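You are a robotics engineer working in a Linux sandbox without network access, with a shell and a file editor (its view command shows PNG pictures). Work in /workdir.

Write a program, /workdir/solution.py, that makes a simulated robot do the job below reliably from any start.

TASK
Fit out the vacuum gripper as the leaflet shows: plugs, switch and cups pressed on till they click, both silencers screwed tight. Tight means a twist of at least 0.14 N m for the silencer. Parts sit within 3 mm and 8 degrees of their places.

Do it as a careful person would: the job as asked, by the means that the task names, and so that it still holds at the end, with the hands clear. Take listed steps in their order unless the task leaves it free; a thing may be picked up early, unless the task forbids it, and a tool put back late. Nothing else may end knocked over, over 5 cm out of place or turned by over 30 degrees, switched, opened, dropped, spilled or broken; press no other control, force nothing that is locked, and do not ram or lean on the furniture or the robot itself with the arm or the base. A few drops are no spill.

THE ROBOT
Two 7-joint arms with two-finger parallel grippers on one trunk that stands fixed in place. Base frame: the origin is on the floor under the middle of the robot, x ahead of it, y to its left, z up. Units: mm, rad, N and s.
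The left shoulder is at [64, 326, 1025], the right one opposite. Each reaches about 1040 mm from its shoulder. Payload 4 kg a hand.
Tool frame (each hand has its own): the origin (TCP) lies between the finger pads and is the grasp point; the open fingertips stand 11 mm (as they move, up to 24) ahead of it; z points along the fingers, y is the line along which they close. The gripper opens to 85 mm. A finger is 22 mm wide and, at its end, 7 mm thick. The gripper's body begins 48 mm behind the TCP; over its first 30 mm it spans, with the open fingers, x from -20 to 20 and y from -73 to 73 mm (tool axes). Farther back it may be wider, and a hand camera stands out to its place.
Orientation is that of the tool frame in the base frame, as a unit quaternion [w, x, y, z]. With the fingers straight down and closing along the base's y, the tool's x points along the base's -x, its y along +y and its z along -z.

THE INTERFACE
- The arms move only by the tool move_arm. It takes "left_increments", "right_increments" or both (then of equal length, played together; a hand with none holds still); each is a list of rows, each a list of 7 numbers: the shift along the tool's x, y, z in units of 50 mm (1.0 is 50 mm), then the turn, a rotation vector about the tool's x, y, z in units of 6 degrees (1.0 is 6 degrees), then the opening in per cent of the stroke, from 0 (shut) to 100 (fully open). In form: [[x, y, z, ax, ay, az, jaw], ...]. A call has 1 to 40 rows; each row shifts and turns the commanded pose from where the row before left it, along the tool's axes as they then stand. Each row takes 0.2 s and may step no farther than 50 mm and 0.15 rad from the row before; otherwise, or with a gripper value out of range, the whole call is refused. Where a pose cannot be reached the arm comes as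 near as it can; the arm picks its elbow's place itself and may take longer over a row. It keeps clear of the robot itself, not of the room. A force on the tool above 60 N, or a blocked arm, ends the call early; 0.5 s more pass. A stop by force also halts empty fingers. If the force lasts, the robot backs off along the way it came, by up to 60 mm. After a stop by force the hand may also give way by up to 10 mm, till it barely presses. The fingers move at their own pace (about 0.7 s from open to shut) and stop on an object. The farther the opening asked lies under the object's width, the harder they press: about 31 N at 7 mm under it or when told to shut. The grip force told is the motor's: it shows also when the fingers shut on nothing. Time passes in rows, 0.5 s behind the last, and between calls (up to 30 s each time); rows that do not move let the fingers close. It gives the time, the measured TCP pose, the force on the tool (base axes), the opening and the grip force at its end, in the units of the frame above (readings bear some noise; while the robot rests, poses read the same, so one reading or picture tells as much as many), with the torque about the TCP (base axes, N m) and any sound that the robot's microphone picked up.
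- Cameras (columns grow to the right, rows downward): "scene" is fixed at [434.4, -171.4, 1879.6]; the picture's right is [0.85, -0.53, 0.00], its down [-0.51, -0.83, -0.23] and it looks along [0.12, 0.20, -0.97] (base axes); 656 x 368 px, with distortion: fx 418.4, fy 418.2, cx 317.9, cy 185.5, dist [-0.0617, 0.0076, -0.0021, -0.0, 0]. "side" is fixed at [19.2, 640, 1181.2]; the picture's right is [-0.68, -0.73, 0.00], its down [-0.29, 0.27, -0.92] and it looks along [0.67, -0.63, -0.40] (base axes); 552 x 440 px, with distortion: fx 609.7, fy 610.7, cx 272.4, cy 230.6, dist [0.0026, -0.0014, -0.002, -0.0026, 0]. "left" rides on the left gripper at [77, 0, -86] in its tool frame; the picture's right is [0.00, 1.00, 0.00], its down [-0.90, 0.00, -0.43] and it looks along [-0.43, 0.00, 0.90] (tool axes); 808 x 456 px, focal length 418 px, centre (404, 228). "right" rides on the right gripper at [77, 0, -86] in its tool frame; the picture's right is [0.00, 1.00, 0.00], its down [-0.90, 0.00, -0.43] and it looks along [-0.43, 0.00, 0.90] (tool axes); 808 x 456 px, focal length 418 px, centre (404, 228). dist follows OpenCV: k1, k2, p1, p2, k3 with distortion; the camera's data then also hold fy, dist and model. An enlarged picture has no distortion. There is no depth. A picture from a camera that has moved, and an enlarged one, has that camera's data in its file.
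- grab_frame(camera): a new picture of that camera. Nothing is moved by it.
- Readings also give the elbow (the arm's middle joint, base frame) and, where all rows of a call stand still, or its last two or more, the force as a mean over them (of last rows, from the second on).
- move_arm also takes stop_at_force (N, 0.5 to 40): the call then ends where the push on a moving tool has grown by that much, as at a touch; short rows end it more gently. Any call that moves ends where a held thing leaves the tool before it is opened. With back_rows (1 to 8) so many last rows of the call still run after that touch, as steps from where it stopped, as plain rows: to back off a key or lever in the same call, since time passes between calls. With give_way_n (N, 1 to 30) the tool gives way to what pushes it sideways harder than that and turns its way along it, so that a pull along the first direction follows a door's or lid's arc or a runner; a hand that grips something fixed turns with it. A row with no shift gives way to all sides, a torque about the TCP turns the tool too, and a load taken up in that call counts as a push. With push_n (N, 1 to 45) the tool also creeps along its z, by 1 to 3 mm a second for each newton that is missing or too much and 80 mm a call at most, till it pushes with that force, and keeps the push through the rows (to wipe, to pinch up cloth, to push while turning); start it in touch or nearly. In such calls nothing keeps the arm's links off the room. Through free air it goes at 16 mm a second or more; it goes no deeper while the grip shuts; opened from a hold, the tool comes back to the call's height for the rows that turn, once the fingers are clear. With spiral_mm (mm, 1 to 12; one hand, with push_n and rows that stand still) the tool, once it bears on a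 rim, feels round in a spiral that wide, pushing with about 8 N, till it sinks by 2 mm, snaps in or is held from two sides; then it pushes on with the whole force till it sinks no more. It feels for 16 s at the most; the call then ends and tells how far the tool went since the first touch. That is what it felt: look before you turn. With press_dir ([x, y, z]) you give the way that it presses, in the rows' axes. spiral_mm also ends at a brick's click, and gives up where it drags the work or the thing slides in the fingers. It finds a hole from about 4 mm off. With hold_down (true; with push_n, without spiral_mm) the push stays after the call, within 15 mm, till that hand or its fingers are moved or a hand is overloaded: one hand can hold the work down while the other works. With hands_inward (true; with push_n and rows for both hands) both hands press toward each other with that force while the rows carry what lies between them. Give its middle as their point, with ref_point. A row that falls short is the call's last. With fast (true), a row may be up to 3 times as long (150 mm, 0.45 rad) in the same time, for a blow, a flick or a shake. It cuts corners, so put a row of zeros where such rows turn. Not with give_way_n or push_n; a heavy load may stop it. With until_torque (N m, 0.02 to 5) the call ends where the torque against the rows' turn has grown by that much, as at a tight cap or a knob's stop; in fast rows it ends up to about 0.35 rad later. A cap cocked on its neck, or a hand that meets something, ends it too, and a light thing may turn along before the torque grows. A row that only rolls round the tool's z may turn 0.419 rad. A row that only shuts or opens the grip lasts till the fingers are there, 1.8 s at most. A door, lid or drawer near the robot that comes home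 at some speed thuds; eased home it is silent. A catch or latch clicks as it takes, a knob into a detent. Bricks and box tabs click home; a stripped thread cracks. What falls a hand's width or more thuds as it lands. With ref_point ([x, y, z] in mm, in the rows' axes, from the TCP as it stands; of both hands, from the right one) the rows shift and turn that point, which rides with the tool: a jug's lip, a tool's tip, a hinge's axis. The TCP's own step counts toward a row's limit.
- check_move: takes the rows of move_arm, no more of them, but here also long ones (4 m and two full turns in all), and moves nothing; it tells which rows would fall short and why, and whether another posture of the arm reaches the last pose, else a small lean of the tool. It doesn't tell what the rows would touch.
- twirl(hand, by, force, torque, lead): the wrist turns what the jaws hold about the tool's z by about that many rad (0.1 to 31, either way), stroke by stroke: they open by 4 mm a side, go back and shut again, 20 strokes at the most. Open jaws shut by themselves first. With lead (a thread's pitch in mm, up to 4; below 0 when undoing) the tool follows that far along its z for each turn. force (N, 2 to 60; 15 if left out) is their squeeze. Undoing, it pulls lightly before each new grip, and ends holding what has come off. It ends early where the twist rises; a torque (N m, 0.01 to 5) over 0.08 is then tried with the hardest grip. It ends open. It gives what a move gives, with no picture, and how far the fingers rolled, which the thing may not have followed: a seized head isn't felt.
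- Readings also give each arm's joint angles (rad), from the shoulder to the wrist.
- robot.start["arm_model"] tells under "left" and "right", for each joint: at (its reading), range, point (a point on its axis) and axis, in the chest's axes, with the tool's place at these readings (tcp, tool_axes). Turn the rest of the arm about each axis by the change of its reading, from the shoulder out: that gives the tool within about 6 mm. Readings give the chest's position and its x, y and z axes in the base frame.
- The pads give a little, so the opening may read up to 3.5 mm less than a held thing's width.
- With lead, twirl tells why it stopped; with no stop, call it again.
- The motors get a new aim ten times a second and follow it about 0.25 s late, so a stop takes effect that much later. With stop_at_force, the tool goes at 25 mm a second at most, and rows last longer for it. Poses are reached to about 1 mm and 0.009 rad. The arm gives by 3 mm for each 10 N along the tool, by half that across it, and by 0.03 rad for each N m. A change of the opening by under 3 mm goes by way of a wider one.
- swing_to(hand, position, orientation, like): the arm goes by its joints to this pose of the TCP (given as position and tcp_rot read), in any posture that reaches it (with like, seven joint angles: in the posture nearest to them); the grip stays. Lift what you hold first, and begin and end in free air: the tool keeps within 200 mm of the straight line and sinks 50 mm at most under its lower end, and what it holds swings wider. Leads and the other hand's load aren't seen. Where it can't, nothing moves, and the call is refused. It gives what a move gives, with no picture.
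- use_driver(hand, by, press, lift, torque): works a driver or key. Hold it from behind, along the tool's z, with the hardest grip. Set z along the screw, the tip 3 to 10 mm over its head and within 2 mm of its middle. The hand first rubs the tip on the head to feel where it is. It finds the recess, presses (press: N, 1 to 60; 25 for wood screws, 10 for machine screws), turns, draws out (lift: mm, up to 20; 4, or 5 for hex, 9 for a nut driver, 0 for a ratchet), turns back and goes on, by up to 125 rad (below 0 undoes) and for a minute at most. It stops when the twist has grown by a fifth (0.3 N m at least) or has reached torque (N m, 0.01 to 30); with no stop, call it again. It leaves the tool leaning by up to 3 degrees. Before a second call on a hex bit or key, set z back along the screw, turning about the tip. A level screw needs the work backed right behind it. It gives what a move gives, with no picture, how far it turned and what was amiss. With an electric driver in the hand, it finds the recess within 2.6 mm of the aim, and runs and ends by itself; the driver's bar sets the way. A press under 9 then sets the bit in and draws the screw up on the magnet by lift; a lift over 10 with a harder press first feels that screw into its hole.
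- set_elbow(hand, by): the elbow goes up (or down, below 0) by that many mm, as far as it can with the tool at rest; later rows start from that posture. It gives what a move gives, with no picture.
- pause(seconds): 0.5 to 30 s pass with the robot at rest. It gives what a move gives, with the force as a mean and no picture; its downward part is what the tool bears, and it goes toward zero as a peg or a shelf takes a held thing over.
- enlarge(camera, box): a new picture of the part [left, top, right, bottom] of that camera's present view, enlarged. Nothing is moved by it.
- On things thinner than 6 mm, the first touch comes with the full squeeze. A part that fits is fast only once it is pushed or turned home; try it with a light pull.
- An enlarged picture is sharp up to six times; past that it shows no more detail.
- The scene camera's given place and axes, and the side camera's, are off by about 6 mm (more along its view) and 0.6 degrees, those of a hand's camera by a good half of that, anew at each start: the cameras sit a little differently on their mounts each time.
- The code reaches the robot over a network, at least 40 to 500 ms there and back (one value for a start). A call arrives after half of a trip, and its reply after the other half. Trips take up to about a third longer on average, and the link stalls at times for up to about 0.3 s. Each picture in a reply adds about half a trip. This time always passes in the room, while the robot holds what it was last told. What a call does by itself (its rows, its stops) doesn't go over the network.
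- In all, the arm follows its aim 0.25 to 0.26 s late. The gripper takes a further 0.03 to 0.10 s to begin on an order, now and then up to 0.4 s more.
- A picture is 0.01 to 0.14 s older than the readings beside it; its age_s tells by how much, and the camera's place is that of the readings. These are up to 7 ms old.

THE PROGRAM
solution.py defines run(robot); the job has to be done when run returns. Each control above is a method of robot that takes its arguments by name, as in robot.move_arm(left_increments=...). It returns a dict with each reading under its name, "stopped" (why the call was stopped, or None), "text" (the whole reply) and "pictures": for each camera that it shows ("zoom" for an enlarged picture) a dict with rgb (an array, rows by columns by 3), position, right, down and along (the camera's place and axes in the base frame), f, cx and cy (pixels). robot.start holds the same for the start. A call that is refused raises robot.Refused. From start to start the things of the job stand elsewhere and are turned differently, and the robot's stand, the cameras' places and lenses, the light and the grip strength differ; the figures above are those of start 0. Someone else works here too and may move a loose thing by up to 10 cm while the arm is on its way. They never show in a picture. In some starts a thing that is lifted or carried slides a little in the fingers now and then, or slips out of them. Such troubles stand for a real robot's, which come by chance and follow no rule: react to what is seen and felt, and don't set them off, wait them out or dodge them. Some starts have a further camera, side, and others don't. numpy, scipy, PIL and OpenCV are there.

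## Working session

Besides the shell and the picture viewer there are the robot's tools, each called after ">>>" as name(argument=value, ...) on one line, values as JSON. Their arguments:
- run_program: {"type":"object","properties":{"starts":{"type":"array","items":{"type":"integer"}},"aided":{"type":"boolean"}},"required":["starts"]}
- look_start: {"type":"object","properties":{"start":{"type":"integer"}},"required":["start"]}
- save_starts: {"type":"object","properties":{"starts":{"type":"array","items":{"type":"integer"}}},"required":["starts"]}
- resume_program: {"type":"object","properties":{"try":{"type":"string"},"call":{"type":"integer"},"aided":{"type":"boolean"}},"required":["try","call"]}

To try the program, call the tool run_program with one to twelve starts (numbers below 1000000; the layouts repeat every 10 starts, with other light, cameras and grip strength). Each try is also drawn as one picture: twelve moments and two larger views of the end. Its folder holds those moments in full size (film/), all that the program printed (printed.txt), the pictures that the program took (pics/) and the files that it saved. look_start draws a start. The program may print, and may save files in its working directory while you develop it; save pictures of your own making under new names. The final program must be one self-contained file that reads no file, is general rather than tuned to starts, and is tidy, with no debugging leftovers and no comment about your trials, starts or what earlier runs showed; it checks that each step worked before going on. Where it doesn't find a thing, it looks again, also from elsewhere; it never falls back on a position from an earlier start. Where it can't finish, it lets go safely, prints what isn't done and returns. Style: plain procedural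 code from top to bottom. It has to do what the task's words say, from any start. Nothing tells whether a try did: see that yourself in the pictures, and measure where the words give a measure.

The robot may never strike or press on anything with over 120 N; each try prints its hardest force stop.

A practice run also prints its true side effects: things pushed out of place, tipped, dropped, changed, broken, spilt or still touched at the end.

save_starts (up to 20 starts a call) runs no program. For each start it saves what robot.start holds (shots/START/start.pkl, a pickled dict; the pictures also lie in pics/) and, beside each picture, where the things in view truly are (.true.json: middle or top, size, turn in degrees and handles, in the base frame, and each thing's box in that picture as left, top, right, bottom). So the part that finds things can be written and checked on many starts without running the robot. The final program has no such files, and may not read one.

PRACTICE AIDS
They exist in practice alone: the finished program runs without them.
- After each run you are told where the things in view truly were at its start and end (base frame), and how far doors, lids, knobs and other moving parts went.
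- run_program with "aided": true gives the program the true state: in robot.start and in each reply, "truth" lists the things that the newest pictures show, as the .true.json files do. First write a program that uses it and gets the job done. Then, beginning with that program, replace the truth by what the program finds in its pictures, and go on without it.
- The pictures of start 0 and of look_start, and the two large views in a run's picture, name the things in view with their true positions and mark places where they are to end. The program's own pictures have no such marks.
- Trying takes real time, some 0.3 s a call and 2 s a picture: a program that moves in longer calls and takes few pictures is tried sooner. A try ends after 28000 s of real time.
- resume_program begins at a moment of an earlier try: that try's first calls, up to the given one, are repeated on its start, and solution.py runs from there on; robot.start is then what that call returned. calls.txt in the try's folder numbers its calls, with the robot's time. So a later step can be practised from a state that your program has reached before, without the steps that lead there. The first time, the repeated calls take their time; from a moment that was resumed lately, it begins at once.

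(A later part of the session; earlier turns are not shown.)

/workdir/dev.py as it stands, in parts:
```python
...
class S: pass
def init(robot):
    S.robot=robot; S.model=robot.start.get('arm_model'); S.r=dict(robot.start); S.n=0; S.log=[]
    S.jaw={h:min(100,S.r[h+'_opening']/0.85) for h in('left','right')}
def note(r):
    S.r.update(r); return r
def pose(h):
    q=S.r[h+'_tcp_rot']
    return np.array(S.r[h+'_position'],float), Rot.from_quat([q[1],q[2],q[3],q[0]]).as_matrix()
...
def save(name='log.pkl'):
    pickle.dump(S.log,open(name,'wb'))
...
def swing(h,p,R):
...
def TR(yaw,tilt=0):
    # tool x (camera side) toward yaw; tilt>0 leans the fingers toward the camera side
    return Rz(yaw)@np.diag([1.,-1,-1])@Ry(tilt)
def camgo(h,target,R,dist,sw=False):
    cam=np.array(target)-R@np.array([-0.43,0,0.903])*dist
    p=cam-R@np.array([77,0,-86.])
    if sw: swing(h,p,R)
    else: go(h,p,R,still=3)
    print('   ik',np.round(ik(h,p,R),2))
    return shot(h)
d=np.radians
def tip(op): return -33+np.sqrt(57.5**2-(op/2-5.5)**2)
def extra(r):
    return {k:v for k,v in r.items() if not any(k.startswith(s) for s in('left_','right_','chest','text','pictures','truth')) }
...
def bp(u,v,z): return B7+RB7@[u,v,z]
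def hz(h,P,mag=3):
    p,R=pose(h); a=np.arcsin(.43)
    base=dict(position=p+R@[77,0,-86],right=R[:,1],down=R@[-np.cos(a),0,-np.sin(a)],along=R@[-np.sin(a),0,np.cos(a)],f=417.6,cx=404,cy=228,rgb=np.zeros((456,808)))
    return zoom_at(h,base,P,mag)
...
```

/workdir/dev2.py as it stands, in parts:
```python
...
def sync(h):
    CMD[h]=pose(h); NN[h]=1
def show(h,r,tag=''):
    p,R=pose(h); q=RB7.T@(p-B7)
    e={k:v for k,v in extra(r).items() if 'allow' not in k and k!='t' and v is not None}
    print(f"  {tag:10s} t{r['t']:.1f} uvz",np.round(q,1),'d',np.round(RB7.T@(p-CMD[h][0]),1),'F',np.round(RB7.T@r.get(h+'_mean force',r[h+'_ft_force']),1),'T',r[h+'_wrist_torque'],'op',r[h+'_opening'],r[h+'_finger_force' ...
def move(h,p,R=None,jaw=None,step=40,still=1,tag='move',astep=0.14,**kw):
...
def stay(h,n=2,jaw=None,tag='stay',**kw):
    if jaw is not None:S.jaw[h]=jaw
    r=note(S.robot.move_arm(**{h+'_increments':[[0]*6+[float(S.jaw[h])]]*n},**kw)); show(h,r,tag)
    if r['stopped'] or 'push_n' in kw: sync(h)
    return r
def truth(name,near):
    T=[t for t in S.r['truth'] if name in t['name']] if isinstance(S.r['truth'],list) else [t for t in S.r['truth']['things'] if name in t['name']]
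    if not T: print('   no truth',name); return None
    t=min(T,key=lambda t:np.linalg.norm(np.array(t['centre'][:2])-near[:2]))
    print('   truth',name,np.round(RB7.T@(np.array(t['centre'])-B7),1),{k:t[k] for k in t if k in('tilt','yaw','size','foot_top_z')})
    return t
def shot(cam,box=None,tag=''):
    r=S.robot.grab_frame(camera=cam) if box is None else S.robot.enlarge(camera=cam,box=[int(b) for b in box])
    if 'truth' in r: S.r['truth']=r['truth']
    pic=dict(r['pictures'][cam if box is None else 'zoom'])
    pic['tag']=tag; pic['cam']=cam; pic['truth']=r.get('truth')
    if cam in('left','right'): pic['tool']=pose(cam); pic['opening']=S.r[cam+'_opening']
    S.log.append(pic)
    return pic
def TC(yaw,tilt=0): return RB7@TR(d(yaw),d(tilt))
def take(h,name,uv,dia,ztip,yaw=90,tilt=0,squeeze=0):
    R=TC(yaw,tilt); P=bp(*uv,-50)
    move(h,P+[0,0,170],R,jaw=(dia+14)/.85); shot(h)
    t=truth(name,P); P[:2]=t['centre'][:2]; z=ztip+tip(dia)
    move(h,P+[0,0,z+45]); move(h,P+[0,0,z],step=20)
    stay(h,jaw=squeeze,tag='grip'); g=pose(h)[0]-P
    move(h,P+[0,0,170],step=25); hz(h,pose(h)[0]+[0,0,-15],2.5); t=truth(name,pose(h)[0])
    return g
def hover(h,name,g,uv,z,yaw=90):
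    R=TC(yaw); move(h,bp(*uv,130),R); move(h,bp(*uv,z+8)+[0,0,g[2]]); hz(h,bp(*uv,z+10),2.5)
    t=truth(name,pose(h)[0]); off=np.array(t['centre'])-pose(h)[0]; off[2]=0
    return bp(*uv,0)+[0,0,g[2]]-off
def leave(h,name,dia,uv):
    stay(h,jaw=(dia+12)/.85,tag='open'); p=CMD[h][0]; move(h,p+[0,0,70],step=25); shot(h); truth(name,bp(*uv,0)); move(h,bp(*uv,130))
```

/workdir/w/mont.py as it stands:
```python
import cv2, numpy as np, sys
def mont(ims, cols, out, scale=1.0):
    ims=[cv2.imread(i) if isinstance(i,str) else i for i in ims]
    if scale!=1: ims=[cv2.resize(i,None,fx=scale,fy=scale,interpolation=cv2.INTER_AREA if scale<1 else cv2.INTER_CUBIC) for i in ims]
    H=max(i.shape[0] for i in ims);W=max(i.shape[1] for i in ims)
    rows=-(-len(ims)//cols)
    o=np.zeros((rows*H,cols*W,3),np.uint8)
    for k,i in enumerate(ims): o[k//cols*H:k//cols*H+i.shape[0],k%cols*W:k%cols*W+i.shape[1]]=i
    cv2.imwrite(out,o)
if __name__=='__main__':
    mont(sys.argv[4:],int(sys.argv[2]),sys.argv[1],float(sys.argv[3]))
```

```bash
cd /workdir; python3 - <<'E'
import re
s=open('dev2.py').read()
s=s.replace("""    e={k:v for k,v in extra(r).items() if 'allow' not in k and k!='t' and v is not None}""","""    e={k:(v[:75] if isinstance(v,str) else v) for k,v in extra(r).items() if 'allow' not in k and k!='t' and v is not None and not k.startswith(('stopped in','stops so'))}""")
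s=s.replace("CMD[h]=pose(h); NN[h]=1","CMD[h]=pose(h); NN[h]=0")
open('dev2.py','w').write(s)
E
cat > ex.py <<'E'
def run(robot):
    init(robot); h='right'
    swing(h,[450,-350,1050],TR(d(-45))); sync(h)
    print('SIL'); g=take(h,'silencer',(-353,-176),30,22,yaw=180)
    P=hover(h,'silencer',g,(15,48),26,180)
    move(h,P+[0,0,29],tag='above'); move(h,P+[0,0,10],step=2.5,stop_at_force=4,tag='touch')
    p=pose(h)[0]; C=bp(15,48,0); C[2]=p[2]
    for k in range(12):
        n=7; rows=[[0,0,1.5*.4/6.283/50,0,0,.4/d(6),float(S.jaw[h])]]*n
        r=note(robot.move_arm(right_increments=rows,until_torque=0.12)); show(h,r,'turn'); print('     yaw',np.degrees(np.arctan2(*(RB7.T@pose(h)[1])[1::-1,0])))
        stop=r['stopped']; stay(h,4); sync(h); C[2]=pose(h)[0][2]
        if stop or k%2: shot(h); truth('silencer',C)
        if stop: break
        stay(h,1,jaw=40/.85); move(h,C,TC(180-80),astep=.14,still=0); move(h,C,TC(180)); stay(h,1,jaw=26/.85,tag='grip')
    stay(h,1,jaw=40/.85); move(h,C,TC(150)); stay(h,1,jaw=0,tag='grip')
    for k in range(12):
        r=note(robot.move_arm(right_increments=[[0,0,0,0,0,.02/d(6),0.]]+[[0]*6+[0.]]*3)); show(h,r,'tight'); print('     yaw',np.degrees(np.arctan2(*(RB7.T@pose(h)[1])[1::-1,0])))
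        if k%3==2: shot(h); truth('silencer',C)
    sync(h); leave(h,'silencer',30,(15,48))
    print('PIN'); g=take(h,'pin',(81,-101),12,22)
    P=hover(h,'pin',g,(104,0),16)
    move(h,P+[0,0,19],tag='above'); r=move(h,P+[0,0,-5],step=2.5,stop_at_force=5,tag='touch')
    if pose(h)[0][2]-P[2]>10: stay(h,3,push_n=10,spiral_mm=3,tag='spiral')
    leave(h,'pin',12,(104,0))
    print('SWITCH')
    P=bp(185,-150,-50); move(h,P+[0,0,150],TC(105),jaw=44/.85); shot(h); t=truth('switch',P); 
    if t is None: save(); return
    print(t); P[:2]=t['centre'][:2]; a=(t['yaw']+135.18-105+45)%90-45+105
    move(h,P+[0,0,85],TC(a)); shot(h); move(h,P+[0,0,17+tip(28)],step=20); stay(h,jaw=0,tag='grip'); g=pose(h)[0]-P
    move(h,P+[0,0,170],step=25); shot(h); truth('switch',P)
    move(h,bp(-12,-46,120),TC(180)); move(h,bp(-12,-46,20+g[2])); hz(h,bp(-12,-46,22),2); truth('switch',P)
    move(h,bp(-12,-46,15+g[2]),tag='above'); r=move(h,bp(-12,-46,-6+g[2]),step=2.5,stop_at_force=4,tag='touch')
    for f in(8,12,16,20):
        if r.get('heard'): break
        r=stay(h,3,push_n=f,tag='push',**(dict(spiral_mm=3) if f==8 else {}))
    leave(h,'switch',28,(-12,-46))
    for yaw,tilt in((90,30),(180,20),(60,0)):
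        camgo(h,bp(-12,-20,20),TC(yaw,tilt),230)
    save()
E
cat dev.py dev2.py ex.py > solution.py
```

```text
(no output)
```

>>> run_program(starts=[7], aided=true)

```text
start 7: the program ran to its end; ended at 269 s after 132 calls; force stops 0; side effects: none; picture: runs/010_start7/film.png
truly, at the start (base frame, mm): spacer sleeve middle [637.0, -200.0, 755.0], turned 45.0 degrees; spacer sleeve middle [465.0, -279.0, 755.0], turned 9.0 degrees; spacer sleeve middle [376.0, -555.0, 755.0], turned -179.0 degrees; spacer sleeve middle [173.0, -715.0, 755.0], turned -156.0 degrees; pump cartridge middle [599.0, -374.0, 766.0], turned 159.0 degrees; locating pin middle [391.0, -484.0, 763.0], turned 117.0 degrees; pump cartridge middle [390.0, -409.0, 766.0], turned -23.0 degrees; locating pin middle [826.0, -350.0, 763.0], turned -10.0 degrees; suction cup middle [446.0, -395.0, 757.0], turned -123.0 degrees; suction cup middle [583.0, -244.0, 757.0], turned 123.0 degrees; suction cup middle [472.0, -704.0, 757.0], turned -11.0 degrees; suction cup middle [328.0, -398.0, 757.0], turned -80.0 degrees; silencer middle [646.0, -125.0, 762.0], turned 117.0 degrees; blanking plug middle [366.0, -803.0, 755.0], turned -42.0 degrees; silencer middle [237.0, -587.0, 762.0], turned -46.0 degrees; blanking plug middle [295.0, -859.0, 755.0], turned 145.0 degrees
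truly, at the end (base frame, mm): spacer sleeve middle [637.0, -200.0, 755.0], turned 45.0 degrees; spacer sleeve middle [465.0, -279.0, 755.0], turned 9.0 degrees; spacer sleeve middle [376.0, -555.0, 755.0], turned -179.0 degrees; spacer sleeve middle [173.0, -715.0, 755.0], turned -156.0 degrees; pump cartridge middle [599.0, -374.0, 766.0], turned 159.0 degrees; locating pin middle [446.0, -572.0, 813.0], turned 117.0 degrees; pump cartridge middle [390.0, -409.0, 766.0], turned -23.0 degrees; locating pin middle [826.0, -350.0, 763.0], turned -10.0 degrees; suction cup middle [446.0, -395.0, 757.0], turned -123.0 degrees; suction cup middle [583.0, -244.0, 757.0], turned 123.0 degrees; suction cup middle [472.0, -704.0, 757.0], turned -11.0 degrees; suction cup middle [328.0, -398.0, 757.0], turned -80.0 degrees; silencer middle [653.0, -135.0, 762.0], turned 118.0 degrees; blanking plug middle [366.0, -803.0, 755.0], turned -42.0 degrees; silencer middle [237.0, -587.0, 762.0], turned -46.0 degrees; blanking plug middle [295.0, -859.0, 755.0], turned 145.0 degrees
ove       t237.8 uvz [ 14.   48.7 153.9] d [-0.5  0.4 -0.3] F [ 0.  -0.7 -0.4] T [-0.01, 0.03, -0.02] op 42.1 0.0 {}
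   truth silencer [ 263.  -136.5  -28.3] {'size': [30.0, 30.0, 44.0], 'yaw': -46.0, 'tilt': 0, 'foot_top_z': [740.0, 784.0]}
  move       t239.8 uvz [ 15.8  47.6 129.5] d [ 0.8 -0.4 -0.5] F [ 0.6  0.9 -0.8] T [0.0, -0.01, 0.02] op 42.1 0.1 {}
PIN
  move       t244.1 uvz [  81.8 -100.4  120.1] d [0.8 0.6 0.1] F [ 0.1 -0.3 -0.7] T [0.02, 0.0, -0.01] op 26.4 0.0 {}
   truth pin [  81.2 -101.   -27.3] {'size': [12.0, 12.0, 46.0], 'yaw': 117.0, 'tilt': 0, 'foot_top_z': [740.0, 786.0]}
  move       t246.3 uvz [  82.3 -100.5   42.2] d [1.1 0.5 0.7] F [0.2 0.6 0.6] T [0.01, 0.01, 0.0] op 26.4 0.0 {}
  move       t248.1 uvz [  81.1 -101.2   -3.7] d [-0.1 -0.2 -0.2] F [ 0.5 -0.1  0.8] T [0.05, 0.03, 0.01] op 26.4 0.1 {}
  grip       t249.8 uvz [  81.  -101.2   -3.3] d [-0.2 -0.2  0.3] F [ 0.1 -0.1  0.1] T [-0.02, 0.02, -0.01] op 11.9 39.4 {}
  move       t252.0 uvz [  80.8 -101.3  119.5] d [-0.4 -0.3 -0.5] F [ 0.1  0.1 -0.3] T [0.02, -0.01, 0.01] op 11.9 39.7 {}
   truth pin [  80.5 -101.7   95.7] {'size': [12.0, 12.0, 46.0], 'yaw': 117.0, 'tilt': 0, 'foot_top_z': [863.0, 909.0]}
  move       t254.3 uvz [102.    0.5 129.8] d [-2.   0.5 -0.2] F [-0.   0.6 -0.1] T [0.03, 0.01, -0.03] op 11.9 39.3 {}
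  move       t255.8 uvz [104.2   0.3  70.3] d [ 0.2  0.3 -0.4] F [-0.1 -0.1 -1. ] T [-0.01, 0.01, 0.0] op 11.9 40.4 {}
   truth pin [104.2   0.2  46.7] {'size': [12.0, 12.0, 46.0], 'yaw': 117.0, 'tilt': 0, 'foot_top_z': [814.0, 860.0]}
  above      t257.8 uvz [104.3   0.7  66.2] d [0.3 0.5 0.5] F [-0.3  0.1 -0.5] T [-0.04, 0.01, 0.03] op 11.9 39.4 {}
  touch      t260.8 uvz [103.9   0.3  46.7] d [-0.1  0.1  5. ] F [ 0.2 -0.1 -0.1] T [-0.02, 0.01, 0.01] op 11.9 39.8 {'stopped': 'stopped in row 10 (right hand): the force on the tool changed by as much as'}
  open       t262.8 uvz [103.8   0.2  46.7] d [-0.1 -0.1  0. ] F [ 0.  -0.   0.1] T [0.02, 0.02, 0.0] op 24.4 0.0 {}
  move       t264.5 uvz [104.4  -1.2 117.3] d [ 0.5 -1.5  0.6] F [-0.   0.3 -0.4] T [-0.03, 0.01, 0.0] op 24.4 0.1 {}
   truth pin [104.2   0.2  22.7] {'size': [12.0, 12.0, 46.0], 'yaw': 117.0, 'tilt': 0, 'foot_top_z': [790.0, 836.0]}
  move       t266.5 uvz [103.2  -0.  130.4] d [-0.8 -0.   0.4] F [ 0.5 -0.6  0.6] T [0.0, 0.02, 0.0] op 24.4 0.1 {}
SWITCH
  move       t268.6 uvz [ 186.3 -147.3   99.7] d [ 1.3  2.7 -0.3] F [ 0.8  0.9 -0.8] T [-0.01, 0.0, 0.01] op 44.5 0.1 {}
   no truth switch
```

```bash
cd /workdir; cut -c1-260 runs/010_start7/printed.txt
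```

```text
swing right [ 450 -350 1050] err [-0.1 -0.5 -0.1] [ 0.0029 -0.0034  0.0005] stop None t 5.9 q [-0.086, 0.208, -0.031, 1.611, 0.003, 1.323, -0.735] like [-0.05  0.21  0.    1.61 -0.    1.32 -0.73]
SIL
  move       t9.4 uvz [-353.5 -176.1  119.3] d [-0.5 -0.1 -0.7] F [0.2 0.8 0. ] T [-0.02, -0.01, -0.01] op 43.6 0.0 {}
   truth silencer [-352.7 -175.9  -28.3] {'size': [30.0, 30.0, 44.0], 'yaw': 117.0, 'tilt': 0, 'foot_top_z': [740.0, 784.0]}
  move       t11.6 uvz [-351.5 -174.5   42.3] d [1.3 1.4 1.6] F [-0.2  0.2  0.6] T [0.0, 0.04, -0.01] op 43.6 0.1 {}
  move       t13.3 uvz [-361.6 -174.4   18.9] d [-8.9  1.5 23.2] F [ 2.8 -1.1 26.8] T [1.83, -1.49, 0.17] op 43.6 0.2 {}
  grip       t15.1 uvz [-361.8 -174.7   18.6] d [-9.1  1.2 22.9] F [ 2.8 -1.1 27.4] T [1.87, -1.51, 0.08] op 0.0 32.2 {}
  move       t17.2 uvz [-352.4 -177.6  117.9] d [ 0.3 -1.7 -2.1] F [ 0.6 -1.  -1. ] T [-0.01, 0.01, -0.02] op 0.0 32.5 {}
   truth silencer [-350.6 -163.9  -28.3] {'size': [30.0, 30.0, 44.0], 'yaw': 118.0, 'tilt': 0, 'foot_top_z': [740.0, 784.0]}
  move       t21.3 uvz [ 14.5  45.9 127.6] d [-0.5 -2.1 -2.4] F [-0.8 -0.1  0.5] T [-0.01, 0.0, 0.0] op 0.0 31.9 {}
  move       t22.6 uvz [ 14.1  46.4 102.2] d [-0.9 -1.6 -0.4] F [ 1.3  0.3 -0.2] T [0.01, 0.01, -0.02] op 0.0 31.9 {}
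   truth silencer [ 263.  -136.5  -28.3] {'size': [30.0, 30.0, 44.0], 'yaw': -46.0, 'tilt': 0, 'foot_top_z': [740.0, 784.0]}
  above      t26.1 uvz [-155.6  172.1  100.2] d [ 78.4 -58.7   2.6] F [ 0.6  0.9 -0.3] T [-0.01, 0.01, 0.0] op 0.0 31.8 {'right hand out of reach, approached as far as the arm can': 'row 6 (row 6: joint 4 at its end (1 is at the shoulder); short by 20.0 mm a'}
  touch      t28.6 uvz [-159.6  175.1   93. ] d [ 74.4 -55.8  14.4] F [-0.6 -0.8  1.1] T [0.01, -0.03, 0.04] op 0.0 31.7 {'right hand out of reach, approached as far as the arm can': 'row 5 (row 5: joint 4 at its end (1 is at the shoulder); short by 4.0 mm an'
  turn       t32.6 uvz [-159.7  175.9   91.9] d [ 55.7 -41.1   9.7] F [ 0.  0. -1.] T [0.0, 0.01, 0.0] op 0.0 32.5 {}
     yaw 19.349257863261652
  stay       t34.4 uvz [-159.8  175.7   92.1] d [ 55.6 -41.2   9.9] F [-0.1 -0.1 -0.2] T [-0.03, -0.03, -0.03] op 0.0 32.4 {}
  stay       t35.9 uvz [-159.7  175.8   92.1] d [0.1 0.1 0. ] F [0.  0.1 0.1] T [0.04, -0.02, -0.02] op 40.2 0.0 {}
  move       t39.4 uvz [15.  48.1 93.6] d [-0.   0.1  1.5] F [0.4 0.3 1.1] T [0.01, -0.01, 0.01] op 40.2 0.0 {}
  move       t42.5 uvz [14.8 47.8 92.1] d [-0.2 -0.2  0. ] F [ 0.4 -0.3  0.8] T [0.03, 0.01, -0.01] op 40.2 0.1 {}
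  grip       t43.8 uvz [14.8 47.7 92.4] d [ 0.  -0.1  0.3] F [0.  0.  0.2] T [0.02, 0.0, 0.01] op 26.2 0.0 {}
  turn       t47.5 uvz [16.3 48.1 90.6] d [ 1.4  0.3 -1.5] F [ 0.3 -0.4 -0.2] T [-0.04, -0.01, 0.02] op 26.2 0.0 {}
     yaw 19.348468349041458
  stay       t50.0 uvz [15.3 47.5 90.6] d [ 0.5 -0.4 -1.5] F [ 0.  -0.2 -0.2] T [-0.03, -0.04, -0.01] op 26.2 0.0 {}
   truth silencer [ 263.  -136.5  -28.3] {'size': [30.0, 30.0, 44.0], 'yaw': -46.0, 'tilt': 0, 'foot_top_z': [740.0, 784.0]}
  stay       t52.0 uvz [15.5 47.6 90.6] d [0.2 0.1 0. ] F [-0.2  0.5  0.2] T [0.02, 0.02, 0.02] op 40.1 0.0 {}
  move       t55.1 uvz [13.6 47.4 90.8] d [-1.4 -0.6  0.2] F [ 0.1  0.5 -0.2] T [0.0, 0.02, -0.01] op 40.1 0.0 {}
  move       t58.3 uvz [15.3 47.4 91.4] d [ 0.3 -0.6  0.8] F [-0.5  0.5  0.4] T [0.01, -0.01, 0.01] op 40.1 0.2 {}
  grip       t59.6 uvz [15.2 47.4 91.3] d [-0.1 -0.  -0.1] F [0.  0.1 0.2] T [-0.03, 0.01, 0.02] op 26.1 0.1 {}
  turn       t63.1 uvz [14.3 47.8 91.4] d [-1.1  0.5  0. ] F [ 0.8  0.8 -0.4] T [-0.02, 0.03, 0.03] op 26.1 0.0 {}
     yaw 19.286915883732558
  stay       t64.9 uvz [14.4 48.  91.3] d [-0.9  0.6 -0.1] F [-0.2  0.1 -0.2] T [-0.02, 0.0, 0.03] op 26.1 0.1 {}
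  stay       t66.2 uvz [14.4 48.  91.2] d [ 0.   0.  -0.1] F [-0.1 -0.2  0. ] T [0.01, -0.01, -0.03] op 40.2 0.1 {}
  move       t69.3 uvz [15.  48.6 90.7] d [-0.   0.6 -0.6] F [-0.4  0.5 -0.8] T [-0.02, 0.03, 0.0] op 40.2 0.1 {}
  move       t72.5 uvz [15.5 47.8 90.4] d [ 0.5 -0.2 -0.9] F [0.8 0.  0.2] T [0.0, -0.02, -0.04] op 40.2 0.0 {}
  grip       t73.8 uvz [15.5 47.8 90.4] d [-0.1 -0.1  0. ] F [-0.2 -0.1  0.1] T [-0.03, -0.01, 0.01] op 25.8 0.0 {}
  turn       t77.4 uvz [14.6 48.1 90.1] d [-0.9  0.2 -0.3] F [ 0.4  0.2 -0.4] T [0.0, -0.04, -0.01] op 25.8 0.0 {}
     yaw 19.761699807906258
  stay       t79.2 uvz [14.7 48.1 90.2] d [-0.8  0.3 -0.2] F [ 0.2  0.1 -0.2] T [0.0, 0.0, -0.01] op 25.8 0.1 {}
   truth silencer [ 263.  -136.5  -28.3] {'size': [30.0, 30.0, 44.0], 'yaw': -46.0, 'tilt': 0, 'foot_top_z': [740.0, 784.0]}
  stay       t81.2 uvz [14.8 48.1 90.2] d [ 0.1 -0.1  0. ] F [ 0.  -0.1 -0.1] T [0.02, -0.02, 0.01] op 39.8 0.1 {}
  move       t84.1 uvz [15.9 48.1 90. ] d [ 0.9  0.1 -0.2] F [-0.3  0.1  0.3] T [0.0, 0.0, 0.0] op 39.8 0.0 {}
  move       t87.3 uvz [14.5 48.1 89.6] d [-0.5  0.1 -0.6] F [ 0.1 -1.3 -0.3] T [-0.03, -0.01, 0.0] op 39.8 0.1 {}
  grip       t88.6 uvz [14.7 48.4 89.4] d [ 0.2  0.4 -0.2] F [ 0.  -0.1 -0.1] T [-0.01, -0.04, 0.03] op 26.0 0.1 {}
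  turn       t92.2 uvz [15.1 48.5 89. ] d [ 0.6  0.4 -0.6] F [ 0.4 -0.6  0.2] T [0.04, -0.03, 0.02] op 26.0 0.1 {}
     yaw 19.190820493131714
  stay       t94.0 uvz [15.1 48.4 89.8] d [0.6 0.4 0.2] F [-0.2 -0.3  0.1] T [0.0, -0.01, -0.01] op 26.0 0.0 {}
  stay       t95.3 uvz [15.1 48.4 89.8] d [0. 0. 0.] F [ 0.1  0.1 -0.1] T [-0.03, -0.01, 0.02] op 39.9 0.0 {}
  move       t98.5 uvz [14.3 47.9 89.8] d [-0.7 -0.1  0. ] F [-0.8 -0.6  0.5] T [0.0, -0.01, 0.03] op 39.9 0.0 {}
  move       t101.7 uvz [14.2 48.5 89. ] d [-0.8  0.5 -0.8] F [ 0.4 -0.5  0.1] T [-0.02, -0.04, 0.0] op 39.9 0.0 {}
  grip       t103.0 uvz [14.1 48.6 89. ] d [-0.1  0.1  0. ] F [-0.3 -0.1 -0. ] T [-0.02, -0.04, 0.0] op 25.9 0.1 {}
  turn       t106.6 uvz [15.  47.6 88.7] d [ 0.8 -0.9 -0.3] F [0.6 0.1 0.5] T [-0.02, 0.01, -0.01] op 25.9 0.0 {}
     yaw 19.190817917807845
  stay       t108.3 uvz [15.  47.7 89. ] d [ 0.8 -0.8  0. ] F [-0.1  0.2 -0.1] T [0.01, 0.01, 0.01] op 25.9 0.1 {}
   truth silencer [ 263.  -136.5  -28.3] {'size': [30.0, 30.0, 44.0], 'yaw': -46.0, 'tilt': 0, 'foot_top_z': [740.0, 784.0]}
  stay       t110.3 uvz [15.1 48.6 89.2] d [0.1 0.9 0.2] F [-0.1 -0.3  0.1] T [0.02, 0.03, -0.01] op 40.2 0.1 {}
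  move       t113.4 uvz [13.9 47.5 88.6] d [-1.1 -0.5 -0.4] F [-0.4  0.2  0.8] T [0.0, 0.02, 0.03] op 40.2 0.1 {}
  move       t116.6 uvz [14.4 48.  89. ] d [-0.6 -0.   0. ] F [-1.  -0.4 -0.1] T [0.02, 0.02, -0.01] op 40.2 0.0 {}
  grip       t117.9 uvz [14.5 47.9 88.9] d [ 0.1 -0.1 -0.1] F [0.  0.4 0.2] T [-0.02, 0.0, 0.03] op 26.0 0.0 {}
  turn       t121.5 uvz [15.8 48.6 87.6] d [ 1.3  0.6 -1.4] F [ 0.6 -0.6  0.1] T [-0.01, -0.01, 0.02] op 26.0 0.0 {}
     yaw 19.445841453647922
  stay       t123.2 uvz [15.5 48.2 87.7] d [ 1.1  0.2 -1.3] F [0.3 0.  0.1] T [0.0, 0.0, -0.04] op 26.0 0.0 {}
  stay       t124.6 uvz [15.5 48.3 87.7] d [0.1 0.1 0. ] F [-0.3 -0.1  0. ] T [0.0, 0.01, -0.01] op 39.9 0.1 {}
  move       t127.7 uvz [14.7 47.7 87.9] d [-0.3 -0.3  0.2] F [-0.2 -0.4 -0.2] T [-0.02, -0.05, -0.02] op 39.9 0.0 {}
  move       t130.8 uvz [13.8 48.1 87.7] d [-1.2  0.1  0. ] F [-0.   0.8 -1. ] T [-0.04, -0.03, -0.01] op 39.9 0.0 {}
  grip       t132.2 uvz [14.1 48.1 87.4] d [ 0.3  0.  -0.3] F [ 0.1 -0.3 -0. ] T [0.02, 0.0, 0.01] op 25.9 0.1 {}
  turn       t135.8 uvz [14.6 48.3 87.3] d [ 0.8  0.2 -0.4] F [-0.5 -0.1  0.1] T [0.01, 0.01, -0.02] op 25.9 0.0 {}
     yaw 19.190817917807845
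  stay       t137.5 uvz [14.8 48.5 87.5] d [ 0.9  0.4 -0.2] F [ 0.1 -0.  -0.1] T [-0.01, 0.02, -0.01] op 25.9 0.0 {}
   truth silencer [ 263.  -136.5  -28.3] {'size': [30.0, 30.0, 44.0], 'yaw': -46.0, 'tilt': 0, 'foot_top_z': [740.0, 784.0]}
  stay       t139.7 uvz [14.9 48.5 87.5] d [0.1 0.  0. ] F [0.  0.1 0. ] T [0.03, -0.04, 0.01] op 40.1 0.0 {}
  move       t142.8 uvz [14.9 48.2 87.1] d [-0.1  0.2 -0.4] F [-0.4 -0.5 -0.2] T [0.0, -0.01, 0.02] op 40.1 0.1 {}
  move       t146.0 uvz [15.4 47.6 87.3] d [ 0.4 -0.4 -0.2] F [ 0.2 -0.6 -0.3] T [0.0, -0.02, -0.02] op 40.1 0.1 {}
  grip       t147.3 uvz [15.3 47.5 87.3] d [-0.1 -0.1  0. ] F [-0.1  0.2 -0.2] T [0.03, 0.02, 0.01] op 26.0 0.1 {}
  turn       t151.0 uvz [15.1 48.  87. ] d [-0.3  0.4 -0.3] F [ 0.8 -0.2  0.3] T [0.02, 0.0, -0.01] op 26.0 0.0 {}
     yaw 19.287836682485334
  stay       t152.7 uvz [15.2 48.1 87.1] d [-0.2  0.5 -0.2] F [-0.2  0.2 -0. ] T [0.01, 0.01, 0.02] op 26.0 0.0 {}
  stay       t154.0 uvz [15.2 48.1 87.1] d [0. 0. 0.] F [-0.2  0.1 -0.1] T [-0.02, 0.0, -0.01] op 39.8 0.1 {}
  move       t157.2 uvz [15.2 47.8 87. ] d [ 0.2 -0.2 -0.1] F [0.1 0.1 0.9] T [-0.02, 0.0, 0.02] op 39.8 0.1 {}
  move       t160.3 uvz [14.3 47.7 86.8] d [-0.7 -0.3 -0.3] F [-1.1 -0.1 -0.1] T [-0.03, 0.03, -0.01] op 39.8 0.1 {}
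  grip       t161.6 uvz [14.2 47.8 86.8] d [-0.1  0.1  0. ] F [ 0.1  0.2 -0. ] T [-0.02, -0.02, -0.01] op 25.7 0.1 {}
  turn       t165.3 uvz [14.9 47.4 85.1] d [ 0.6 -0.4 -1.7] F [ 0.2 -0.1  0.6] T [-0.01, -0.01, 0.03] op 25.7 0.0 {}
     yaw 19.34877468626465
  stay       t167.0 uvz [14.6 47.4 85.6] d [ 0.3 -0.3 -1.2] F [-0.   0.  -0.1] T [-0.03, -0.01, 0.02] op 25.7 0.0 {}
   truth silencer [ 263.  -136.5  -28.3] {'size': [30.0, 30.0, 44.0], 'yaw': -46.0, 'tilt': 0, 'foot_top_z': [740.0, 784.0]}
  stay       t168.9 uvz [14.6 47.4 85.5] d [ 0.   0.  -0.1] F [ 0.1 -0.1 -0.1] T [-0.03, -0.01, 0.03] op 40.1 0.0 {}
  move       t172.1 uvz [15.8 48.8 86.1] d [0.8 0.8 0.5] F [-0.1  0.1 -0.1] T [0.02, 0.03, -0.02] op 40.1 0.1 {}
  move       t175.2 uvz [15.5 49.1 86.1] d [0.5 1.1 0.5] F [-0.2 -0.6  0.1] T [0.03, 0.02, -0.01] op 40.1 0.1 {}
  grip       t176.9 uvz [15.4 48.8 84.9] d [-0.1 -0.2 -1.2] F [-0.   0.1  0. ] T [-0.02, 0.01, -0.01] op 25.9 0.1 {}
  turn       t180.6 uvz [14.6 49.4 85.6] d [-0.9  0.4 -0.5] F [-0.6 -0.  -0.5] T [-0.02, 0.03, -0.01] op 25.9 0.1 {}
     yaw 19.34867147955353
  stay       t182.3 uvz [15.  49.5 85.3] d [-0.4  0.4 -0.8] F [-0.2 -0.4 -0. ] T [0.0, -0.01, 0.01] op 25.9 0.0 {}
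  stay       t183.7 uvz [15.  49.5 85.2] d [ 0.   0.  -0.1] F [ 0.3 -0.1 -0.2] T [0.0, 0.02, -0.03] op 39.9 0.1 {}
  move       t186.8 uvz [15.7 47.1 85.1] d [ 0.7 -0.9 -0.2] F [0.1 0.5 0. ] T [-0.01, -0.05, 0.04] op 39.9 0.0 {}
  move       t189.9 uvz [15.6 47.1 85.4] d [ 0.6 -0.9  0.1] F [ 0.6 -0.6  0.8] T [-0.06, -0.02, 0.0] op 39.9 0.0 {}
  grip       t191.3 uvz [15.6 46.9 85.2] d [ 0.  -0.1 -0.2] F [-0.  -0.  -0.2] T [-0.01, -0.02, 0.01] op 25.9 0.0 {}
  turn       t194.9 uvz [15.6 46.9 84.1] d [-0.1 -0.2 -1.3] F [-0.7 -0.   0. ] T [0.0, 0.01, 0.01] op 25.9 0.1 {}
     yaw 19.603846426936688
  stay       t196.7 uvz [15.6 46.9 84.1] d [-0.1 -0.2 -1.3] F [-0.1  0.1  0.1] T [0.02, 0.01, -0.02] op 25.9 0.0 {}
   truth silencer [ 263.  -136.5  -28.3] {'size': [30.0, 30.0, 44.0], 'yaw': -46.0, 'tilt': 0, 'foot_top_z': [740.0, 784.0]}
  stay       t198.7 uvz [15.6 46.9 84.1] d [0. 0. 0.] F [-0.1  0.2  0.3] T [0.01, -0.05, -0.03] op 40.0 0.1 {}
  move       t201.8 uvz [14.9 48.6 84.3] d [-0.1  0.6  0.2] F [ 0.1  0.  -0.3] T [0.0, 0.01, 0.01] op 40.0 0.0 {}
  move       t205.0 uvz [15.2 48.5 83.9] d [ 0.2  0.5 -0.2] F [-0.3  0.1  0.4] T [0.03, -0.02, -0.06] op 40.0 0.2 {}
  grip       t206.3 uvz [15.2 48.5 83.8] d [ 0.   0.  -0.1] F [ 0.1 -0.1  0.2] T [0.01, -0.01, -0.01] op 26.0 0.1 {}
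  stay       t207.6 uvz [15.2 48.5 83.9] d [0. 0. 0.] F [0.2 0.2 0.2] T [-0.03, -0.04, -0.02] op 40.0 0.0 {}
  move       t209.5 uvz [15.1 48.3 84.6] d [0.1 0.3 0.5] F [0.7 0.9 0.4] T [0.02, -0.01, -0.01] op 40.0 0.1 {}
  grip       t211.1 uvz [15.  48.4 84.7] d [-0.   0.2  0.4] F [0.2 0.1 0.2] T [-0.01, 0.02, -0.02] op 0.1 32.1 {}
  tight      t212.8 uvz [15.  48.4 84.6] d [-0.   0.2  0.2] F [-0.2 -0.2 -0.3] T [0.02, 0.0, 0.0] op 0.1 32.0 {}
     yaw 148.84708143548622
  tight      t214.5 uvz [14.9 48.3 84.7] d [-0.1  0.2  0.4] F [ 0.1 -0.   0.1] T [0.0, 0.0, -0.03] op 0.1 32.4 {}
     yaw 147.92338344732696
  tight      t216.3 uvz [15.1 47.3 83.8] d [ 0.1 -0.9 -0.5] F [ 0.  -0.   0.2] T [0.02, 0.0, 0.02] op 0.1 32.2 {}
     yaw 146.88592342168715
   truth silencer [ 263.  -136.5  -28.3] {'size': [30.0, 30.0, 44.0], 'yaw': -46.0, 'tilt': 0, 'foot_top_z': [740.0, 784.0]}
  tight      t218.6 uvz [14.  47.3 84.8] d [-1.  -0.9  0.5] F [ 0.1  0.2 -0.2] T [-0.01, -0.02, 0.02] op 0.1 32.1 {}
     yaw 145.506357375875
  tight      t220.3 uvz [14.8 48.3 84.6] d [-0.2  0.1  0.2] F [-0.   0.2  0.1] T [-0.01, -0.02, 0.0] op 0.1 31.9 {}
     yaw 144.4691894316228
  tight      t222.1 uvz [15.1 47.4 85.1] d [ 0.  -0.8  0.8] F [-0.1 -0.  -0. ] T [0.01, 0.0, 0.01] op 0.1 32.3 {}
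     yaw 143.2040916036188
   truth silencer [ 263.  -136.5  -28.3] {'size': [30.0, 30.0, 44.0], 'yaw': -46.0, 'tilt': 0, 'foot_top_z': [740.0, 784.0]}
  tight      t224.4 uvz [15.1 47.3 85.1] d [ 0.1 -0.9  0.8] F [-0.  0. -0.] T [-0.01, 0.03, 0.0] op 0.1 31.8 {}
     yaw 142.1751420432079
  tight      t226.2 uvz [14.9 48.3 84.8] d [-0.1  0.2  0.5] F [-0.1  0.   0.3] T [0.01, -0.04, 0.0] op 0.1 32.0 {}
     yaw 140.79586131974935
  tight      t227.9 uvz [14.9 48.3 84.8] d [-0.1  0.2  0.5] F [ 0.1 -0.2  0.1] T [-0.01, 0.02, 0.01] op 0.1 32.6 {}
     yaw 139.88007646642316
   truth silencer [ 263.  -136.5  -28.3] {'size': [30.0, 30.0, 44.0], 'yaw': -46.0, 'tilt': 0, 'foot_top_z': [740.0, 784.0]}
  tight      t230.3 uvz [14.9 48.3 84. ] d [-0.1  0.2 -0.4] F [-0.2  0.1 -0.2] T [0.01, 0.0, 0.01] op 0.1 32.0 {}
     yaw 138.50198553262172
  tight      t232.0 uvz [14.9 48.3 83.9] d [-0.1  0.2 -0.4] F [0.2 0.  0.1] T [0.02, -0.02, -0.02] op 0.1 32.1 {}
     yaw 137.47128989874102
  tight      t233.7 uvz [14.5 48.3 84.2] d [-0.5  0.2 -0.1] F [-0.   0.5 -0.3] T [-0.02, 0.01, -0.02] op 0.1 32.4 {}
     yaw 136.21129515568393
   truth silencer [ 263.  -136.5  -28.3] {'size': [30.0, 30.0, 44.0], 'yaw': -46.0, 'tilt': 0, 'foot_top_z': [740.0, 784.0]}
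  open       t236.1 uvz [14.5 48.3 84.2] d [0. 0. 0.] F [0.1 0.3 0. ] T [-0.03, 0.01, -0.02] op 42.1 0.0 {}
  move       t237.8 uvz [ 14.   48.7 153.9] d [-0.5  0.4 -0.3] F [ 0.  -0.7 -0.4] T [-0.01, 0.03, -0.02] op 42.1 0.0 {}
   truth silencer [ 263.  -136.5  -28.3] {'size': [30.0, 30.0, 44.0], 'yaw': -46.0, 'tilt': 0, 'foot_top_z': [740.0, 784.0]}
  move       t239.8 uvz [ 15.8  47.6 129.5] d [ 0.8 -0.4 -0.5] F [ 0.6  0.9 -0.8] T [0.0, -0.01, 0.02] op 42.1 0.1 {}
PIN
  move       t244.1 uvz [  81.8 -100.4  120.1] d [0.8 0.6 0.1] F [ 0.1 -0.3 -0.7] T [0.02, 0.0, -0.01] op 26.4 0.0 {}
   truth pin [  81.2 -101.   -27.3] {'size': [12.0, 12.0, 46.0], 'yaw': 117.0, 'tilt': 0, 'foot_top_z': [740.0, 786.0]}
  move       t246.3 uvz [  82.3 -100.5   42.2] d [1.1 0.5 0.7] F [0.2 0.6 0.6] T [0.01, 0.01, 0.0] op 26.4 0.0 {}
  move       t248.1 uvz [  81.1 -101.2   -3.7] d [-0.1 -0.2 -0.2] F [ 0.5 -0.1  0.8] T [0.05, 0.03, 0.01] op 26.4 0.1 {}
  grip       t249.8 uvz [  81.  -101.2   -3.3] d [-0.2 -0.2  0.3] F [ 0.1 -0.1  0.1] T [-0.02, 0.02, -0.01] op 11.9 39.4 {}
  move       t252.0 uvz [  80.8 -101.3  119.5] d [-0.4 -0.3 -0.5] F [ 0.1  0.1 -0.3] T [0.02, -0.01, 0.01] op 11.9 39.7 {}
   truth pin [  80.5 -101.7   95.7] {'size': [12.0, 12.0, 46.0], 'yaw': 117.0, 'tilt': 0, 'foot_top_z': [863.0, 909.0]}
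  move       t254.3 uvz [102.    0.5 129.8] d [-2.   0.5 -0.2] F [-0.   0.6 -0.1] T [0.03, 0.01, -0.03] op 11.9 39.3 {}
  move       t255.8 uvz [104.2   0.3  70.3] d [ 0.2  0.3 -0.4] F [-0.1 -0.1 -1. ] T [-0.01, 0.01, 0.0] op 11.9 40.4 {}
   truth pin [104.2   0.2  46.7] {'size': [12.0, 12.0, 46.0], 'yaw': 117.0, 'tilt': 0, 'foot_top_z': [814.0, 860.0]}
  above      t257.8 uvz [104.3   0.7  66.2] d [0.3 0.5 0.5] F [-0.3  0.1 -0.5] T [-0.04, 0.01, 0.03] op 11.9 39.4 {}
  touch      t260.8 uvz [103.9   0.3  46.7] d [-0.1  0.1  5. ] F [ 0.2 -0.1 -0.1] T [-0.02, 0.01, 0.01] op 11.9 39.8 {'stopped': 'stopped in row 10 (right hand): the force on the tool changed by as much as'}
  open       t262.8 uvz [103.8   0.2  46.7] d [-0.1 -0.1  0. ] F [ 0.  -0.   0.1] T [0.02, 0.02, 0.0] op 24.4 0.0 {}
  move       t264.5 uvz [104.4  -1.2 117.3] d [ 0.5 -1.5  0.6] F [-0.   0.3 -0.4] T [-0.03, 0.01, 0.0] op 24.4 0.1 {}
   truth pin [104.2   0.2  22.7] {'size': [12.0, 12.0, 46.0], 'yaw': 117.0, 'tilt': 0, 'foot_top_z': [790.0, 836.0]}
  move       t266.5 uvz [103.2  -0.  130.4] d [-0.8 -0.   0.4] F [ 0.5 -0.6  0.6] T [0.0, 0.02, 0.0] op 24.4 0.1 {}
SWITCH
  move       t268.6 uvz [ 186.3 -147.3   99.7] d [ 1.3  2.7 -0.3] F [ 0.8  0.9 -0.8] T [-0.01, 0.0, 0.01] op 44.5 0.1 {}
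   no truth switch
```

```bash
cd /workdir; cat w/bodyfit.py | head -50; python3 w/mont.py w/b.png 3 1 runs/008_start0/pics/*zoom.png;  python3 w/mont.py w/a.png 2 1 runs/005_start0/pics/{002_right,005_right,007_left,010_left,014_right,018_right,023_right,027_right}.png
```

```text
import sys; sys.path.insert(0,'/workdir/w')
from vis import *
from mont import mont
G=dict(pu=102,pv=52,ph=44,pr=6,pr2=2.5,bu=104,bv=0,bh=14,br=10.5,r1u=-45,r2u=14,rv=48,rh=25,rr=10.5,g1u=50,g1v=-48,g2u=-45,g2v=0,gh=12,gr=10,slu=-24,ssu=-2,sv=-46,sr=10,sh=12,U=120,V=72)
keys=list(G)
def model(g):
    o=[]
    def cyl(u,v,r,h,ch): o.append([np.vstack([ring(r,0,u,v),ring(r,h-ch,u,v),ring(r-ch,h,u,v)])])
    for a in(1,-1):
        for b in(1,-1): cyl(a*g['pu'],b*g['pv'],g['pr'],g['ph'],1.5); o[-1].append(ring(g['pr2'],g['ph'],a*g['pu'],b*g['pv']))
        cyl(a*g['bu'],g['bv'],g['br'],g['bh'],.5)
    for u in('r1u','r2u'): cyl(g[u],g['rv'],g['rr'],g['rh'],1)
    cyl(g['g1u'],g['g1v'],g['gr'],g['gh'],.3);cyl(g['g2u'],g['g2v'],g['gr'],g['gh'],.3)
    cyl(g['slu'],g['sv'],g['sr'],g['sh'],.3);cyl(g['ssu'],g['sv'],g['sr'],g['sh'],.3)
    return [box(-g['U'],g['U'],-g['V'],g['V'],-20,0)]+[p for q in o for p in q]
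def unpack(x):
    g=dict(zip(keys,x[12:12+len(keys)])); R=rot([x[4],x[5],0])@rot([0,0,x[3]])
    return [P@R.T+x[:3] for P in model(g)],x[6:12]
if __name__=='__main__':
    tcp=int(sys.argv[1])
    L=pickle.load(open('runs/006_start7/log.pkl','rb'))
    V=[mkview(p,tcp) for p in L]
    x=np.r_[518.3,-503,786,np.radians(-135),0,0,np.zeros(6),[G[k] for k in keys]]
    if len(sys.argv)>2:
        pieces,m=unpack(x); mont([draw(mount(v,m),pieces,[1]*99) for v in V[0:16:4]],2,'w/a.png'); sys.exit()
    x0=x.copy()
    for it,(rng,vs,free) in enumerate([(12,V[0::4],4),(8,V[0::4],12),(6,V[0::4],99),(4,V[0::4],99),(3,V[0::4],99),(4,V[2::4]+V[3::4],99),(3,V[2::4]+V[3::4],99),(2,V[2::4]+V[3::4],99),(2,V[2::4]+V[3::4],99)]):
        pieces,m=unpack(x); obs=[]
        for v in vs:
            mount(v,m); v.pop('mask',0); o=[]
            for k,a,b,w,n,q in contours(v,pieces,[1]*99):
                if len(q)==0: continue
                off,s=search(v,q,n,rng); ok=s>0.25
                o.append((k,a[ok],b[ok],w[ok],n[ok],((q*n).sum(1)+off)[ok]))
            obs.append(o)
        nf=min(free,len(x))
        def res(y,split=False):
            xx=x.copy();xx[:nf]=y; pieces,m=unpack(xx); r=[]
            for v,o in zip(vs,obs):
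                mount(v,m)
                r.append(np.concatenate([(project(v,pieces[k][a]*(1-w[:,None])+pieces[k][b]*w[:,None])*n).sum(1)-d for k,a,b,w,n,d in o]))
            if split: return r
            return np.concatenate(r+[xx[4:6]*1e4,xx[6:9]/3,xx[9:12]/.006,(xx[12:]-x0[12:])/3])
        x[:nf]=least_squares(res,x[:nf],loss='soft_l1',f_scale=0.5,x_scale='jac',max_nfev=15).x
        print(it,np.median(abs(res(x[:nf]))),x[:12])
    print([round(float(np.median(abs(r))),2) for r in res(x,True)])
    print({k:round(float(a),2) for k,a in zip(keys,x[12:])})
    pieces,m=unpack(x); mont([draw(mount(v,m),pieces,[1]*99) for v in (V[2],V[3],V[18],V[19])],2,'w/a.png')
    pickle.dump(x,open('w/bodyx.pkl','wb'))
```

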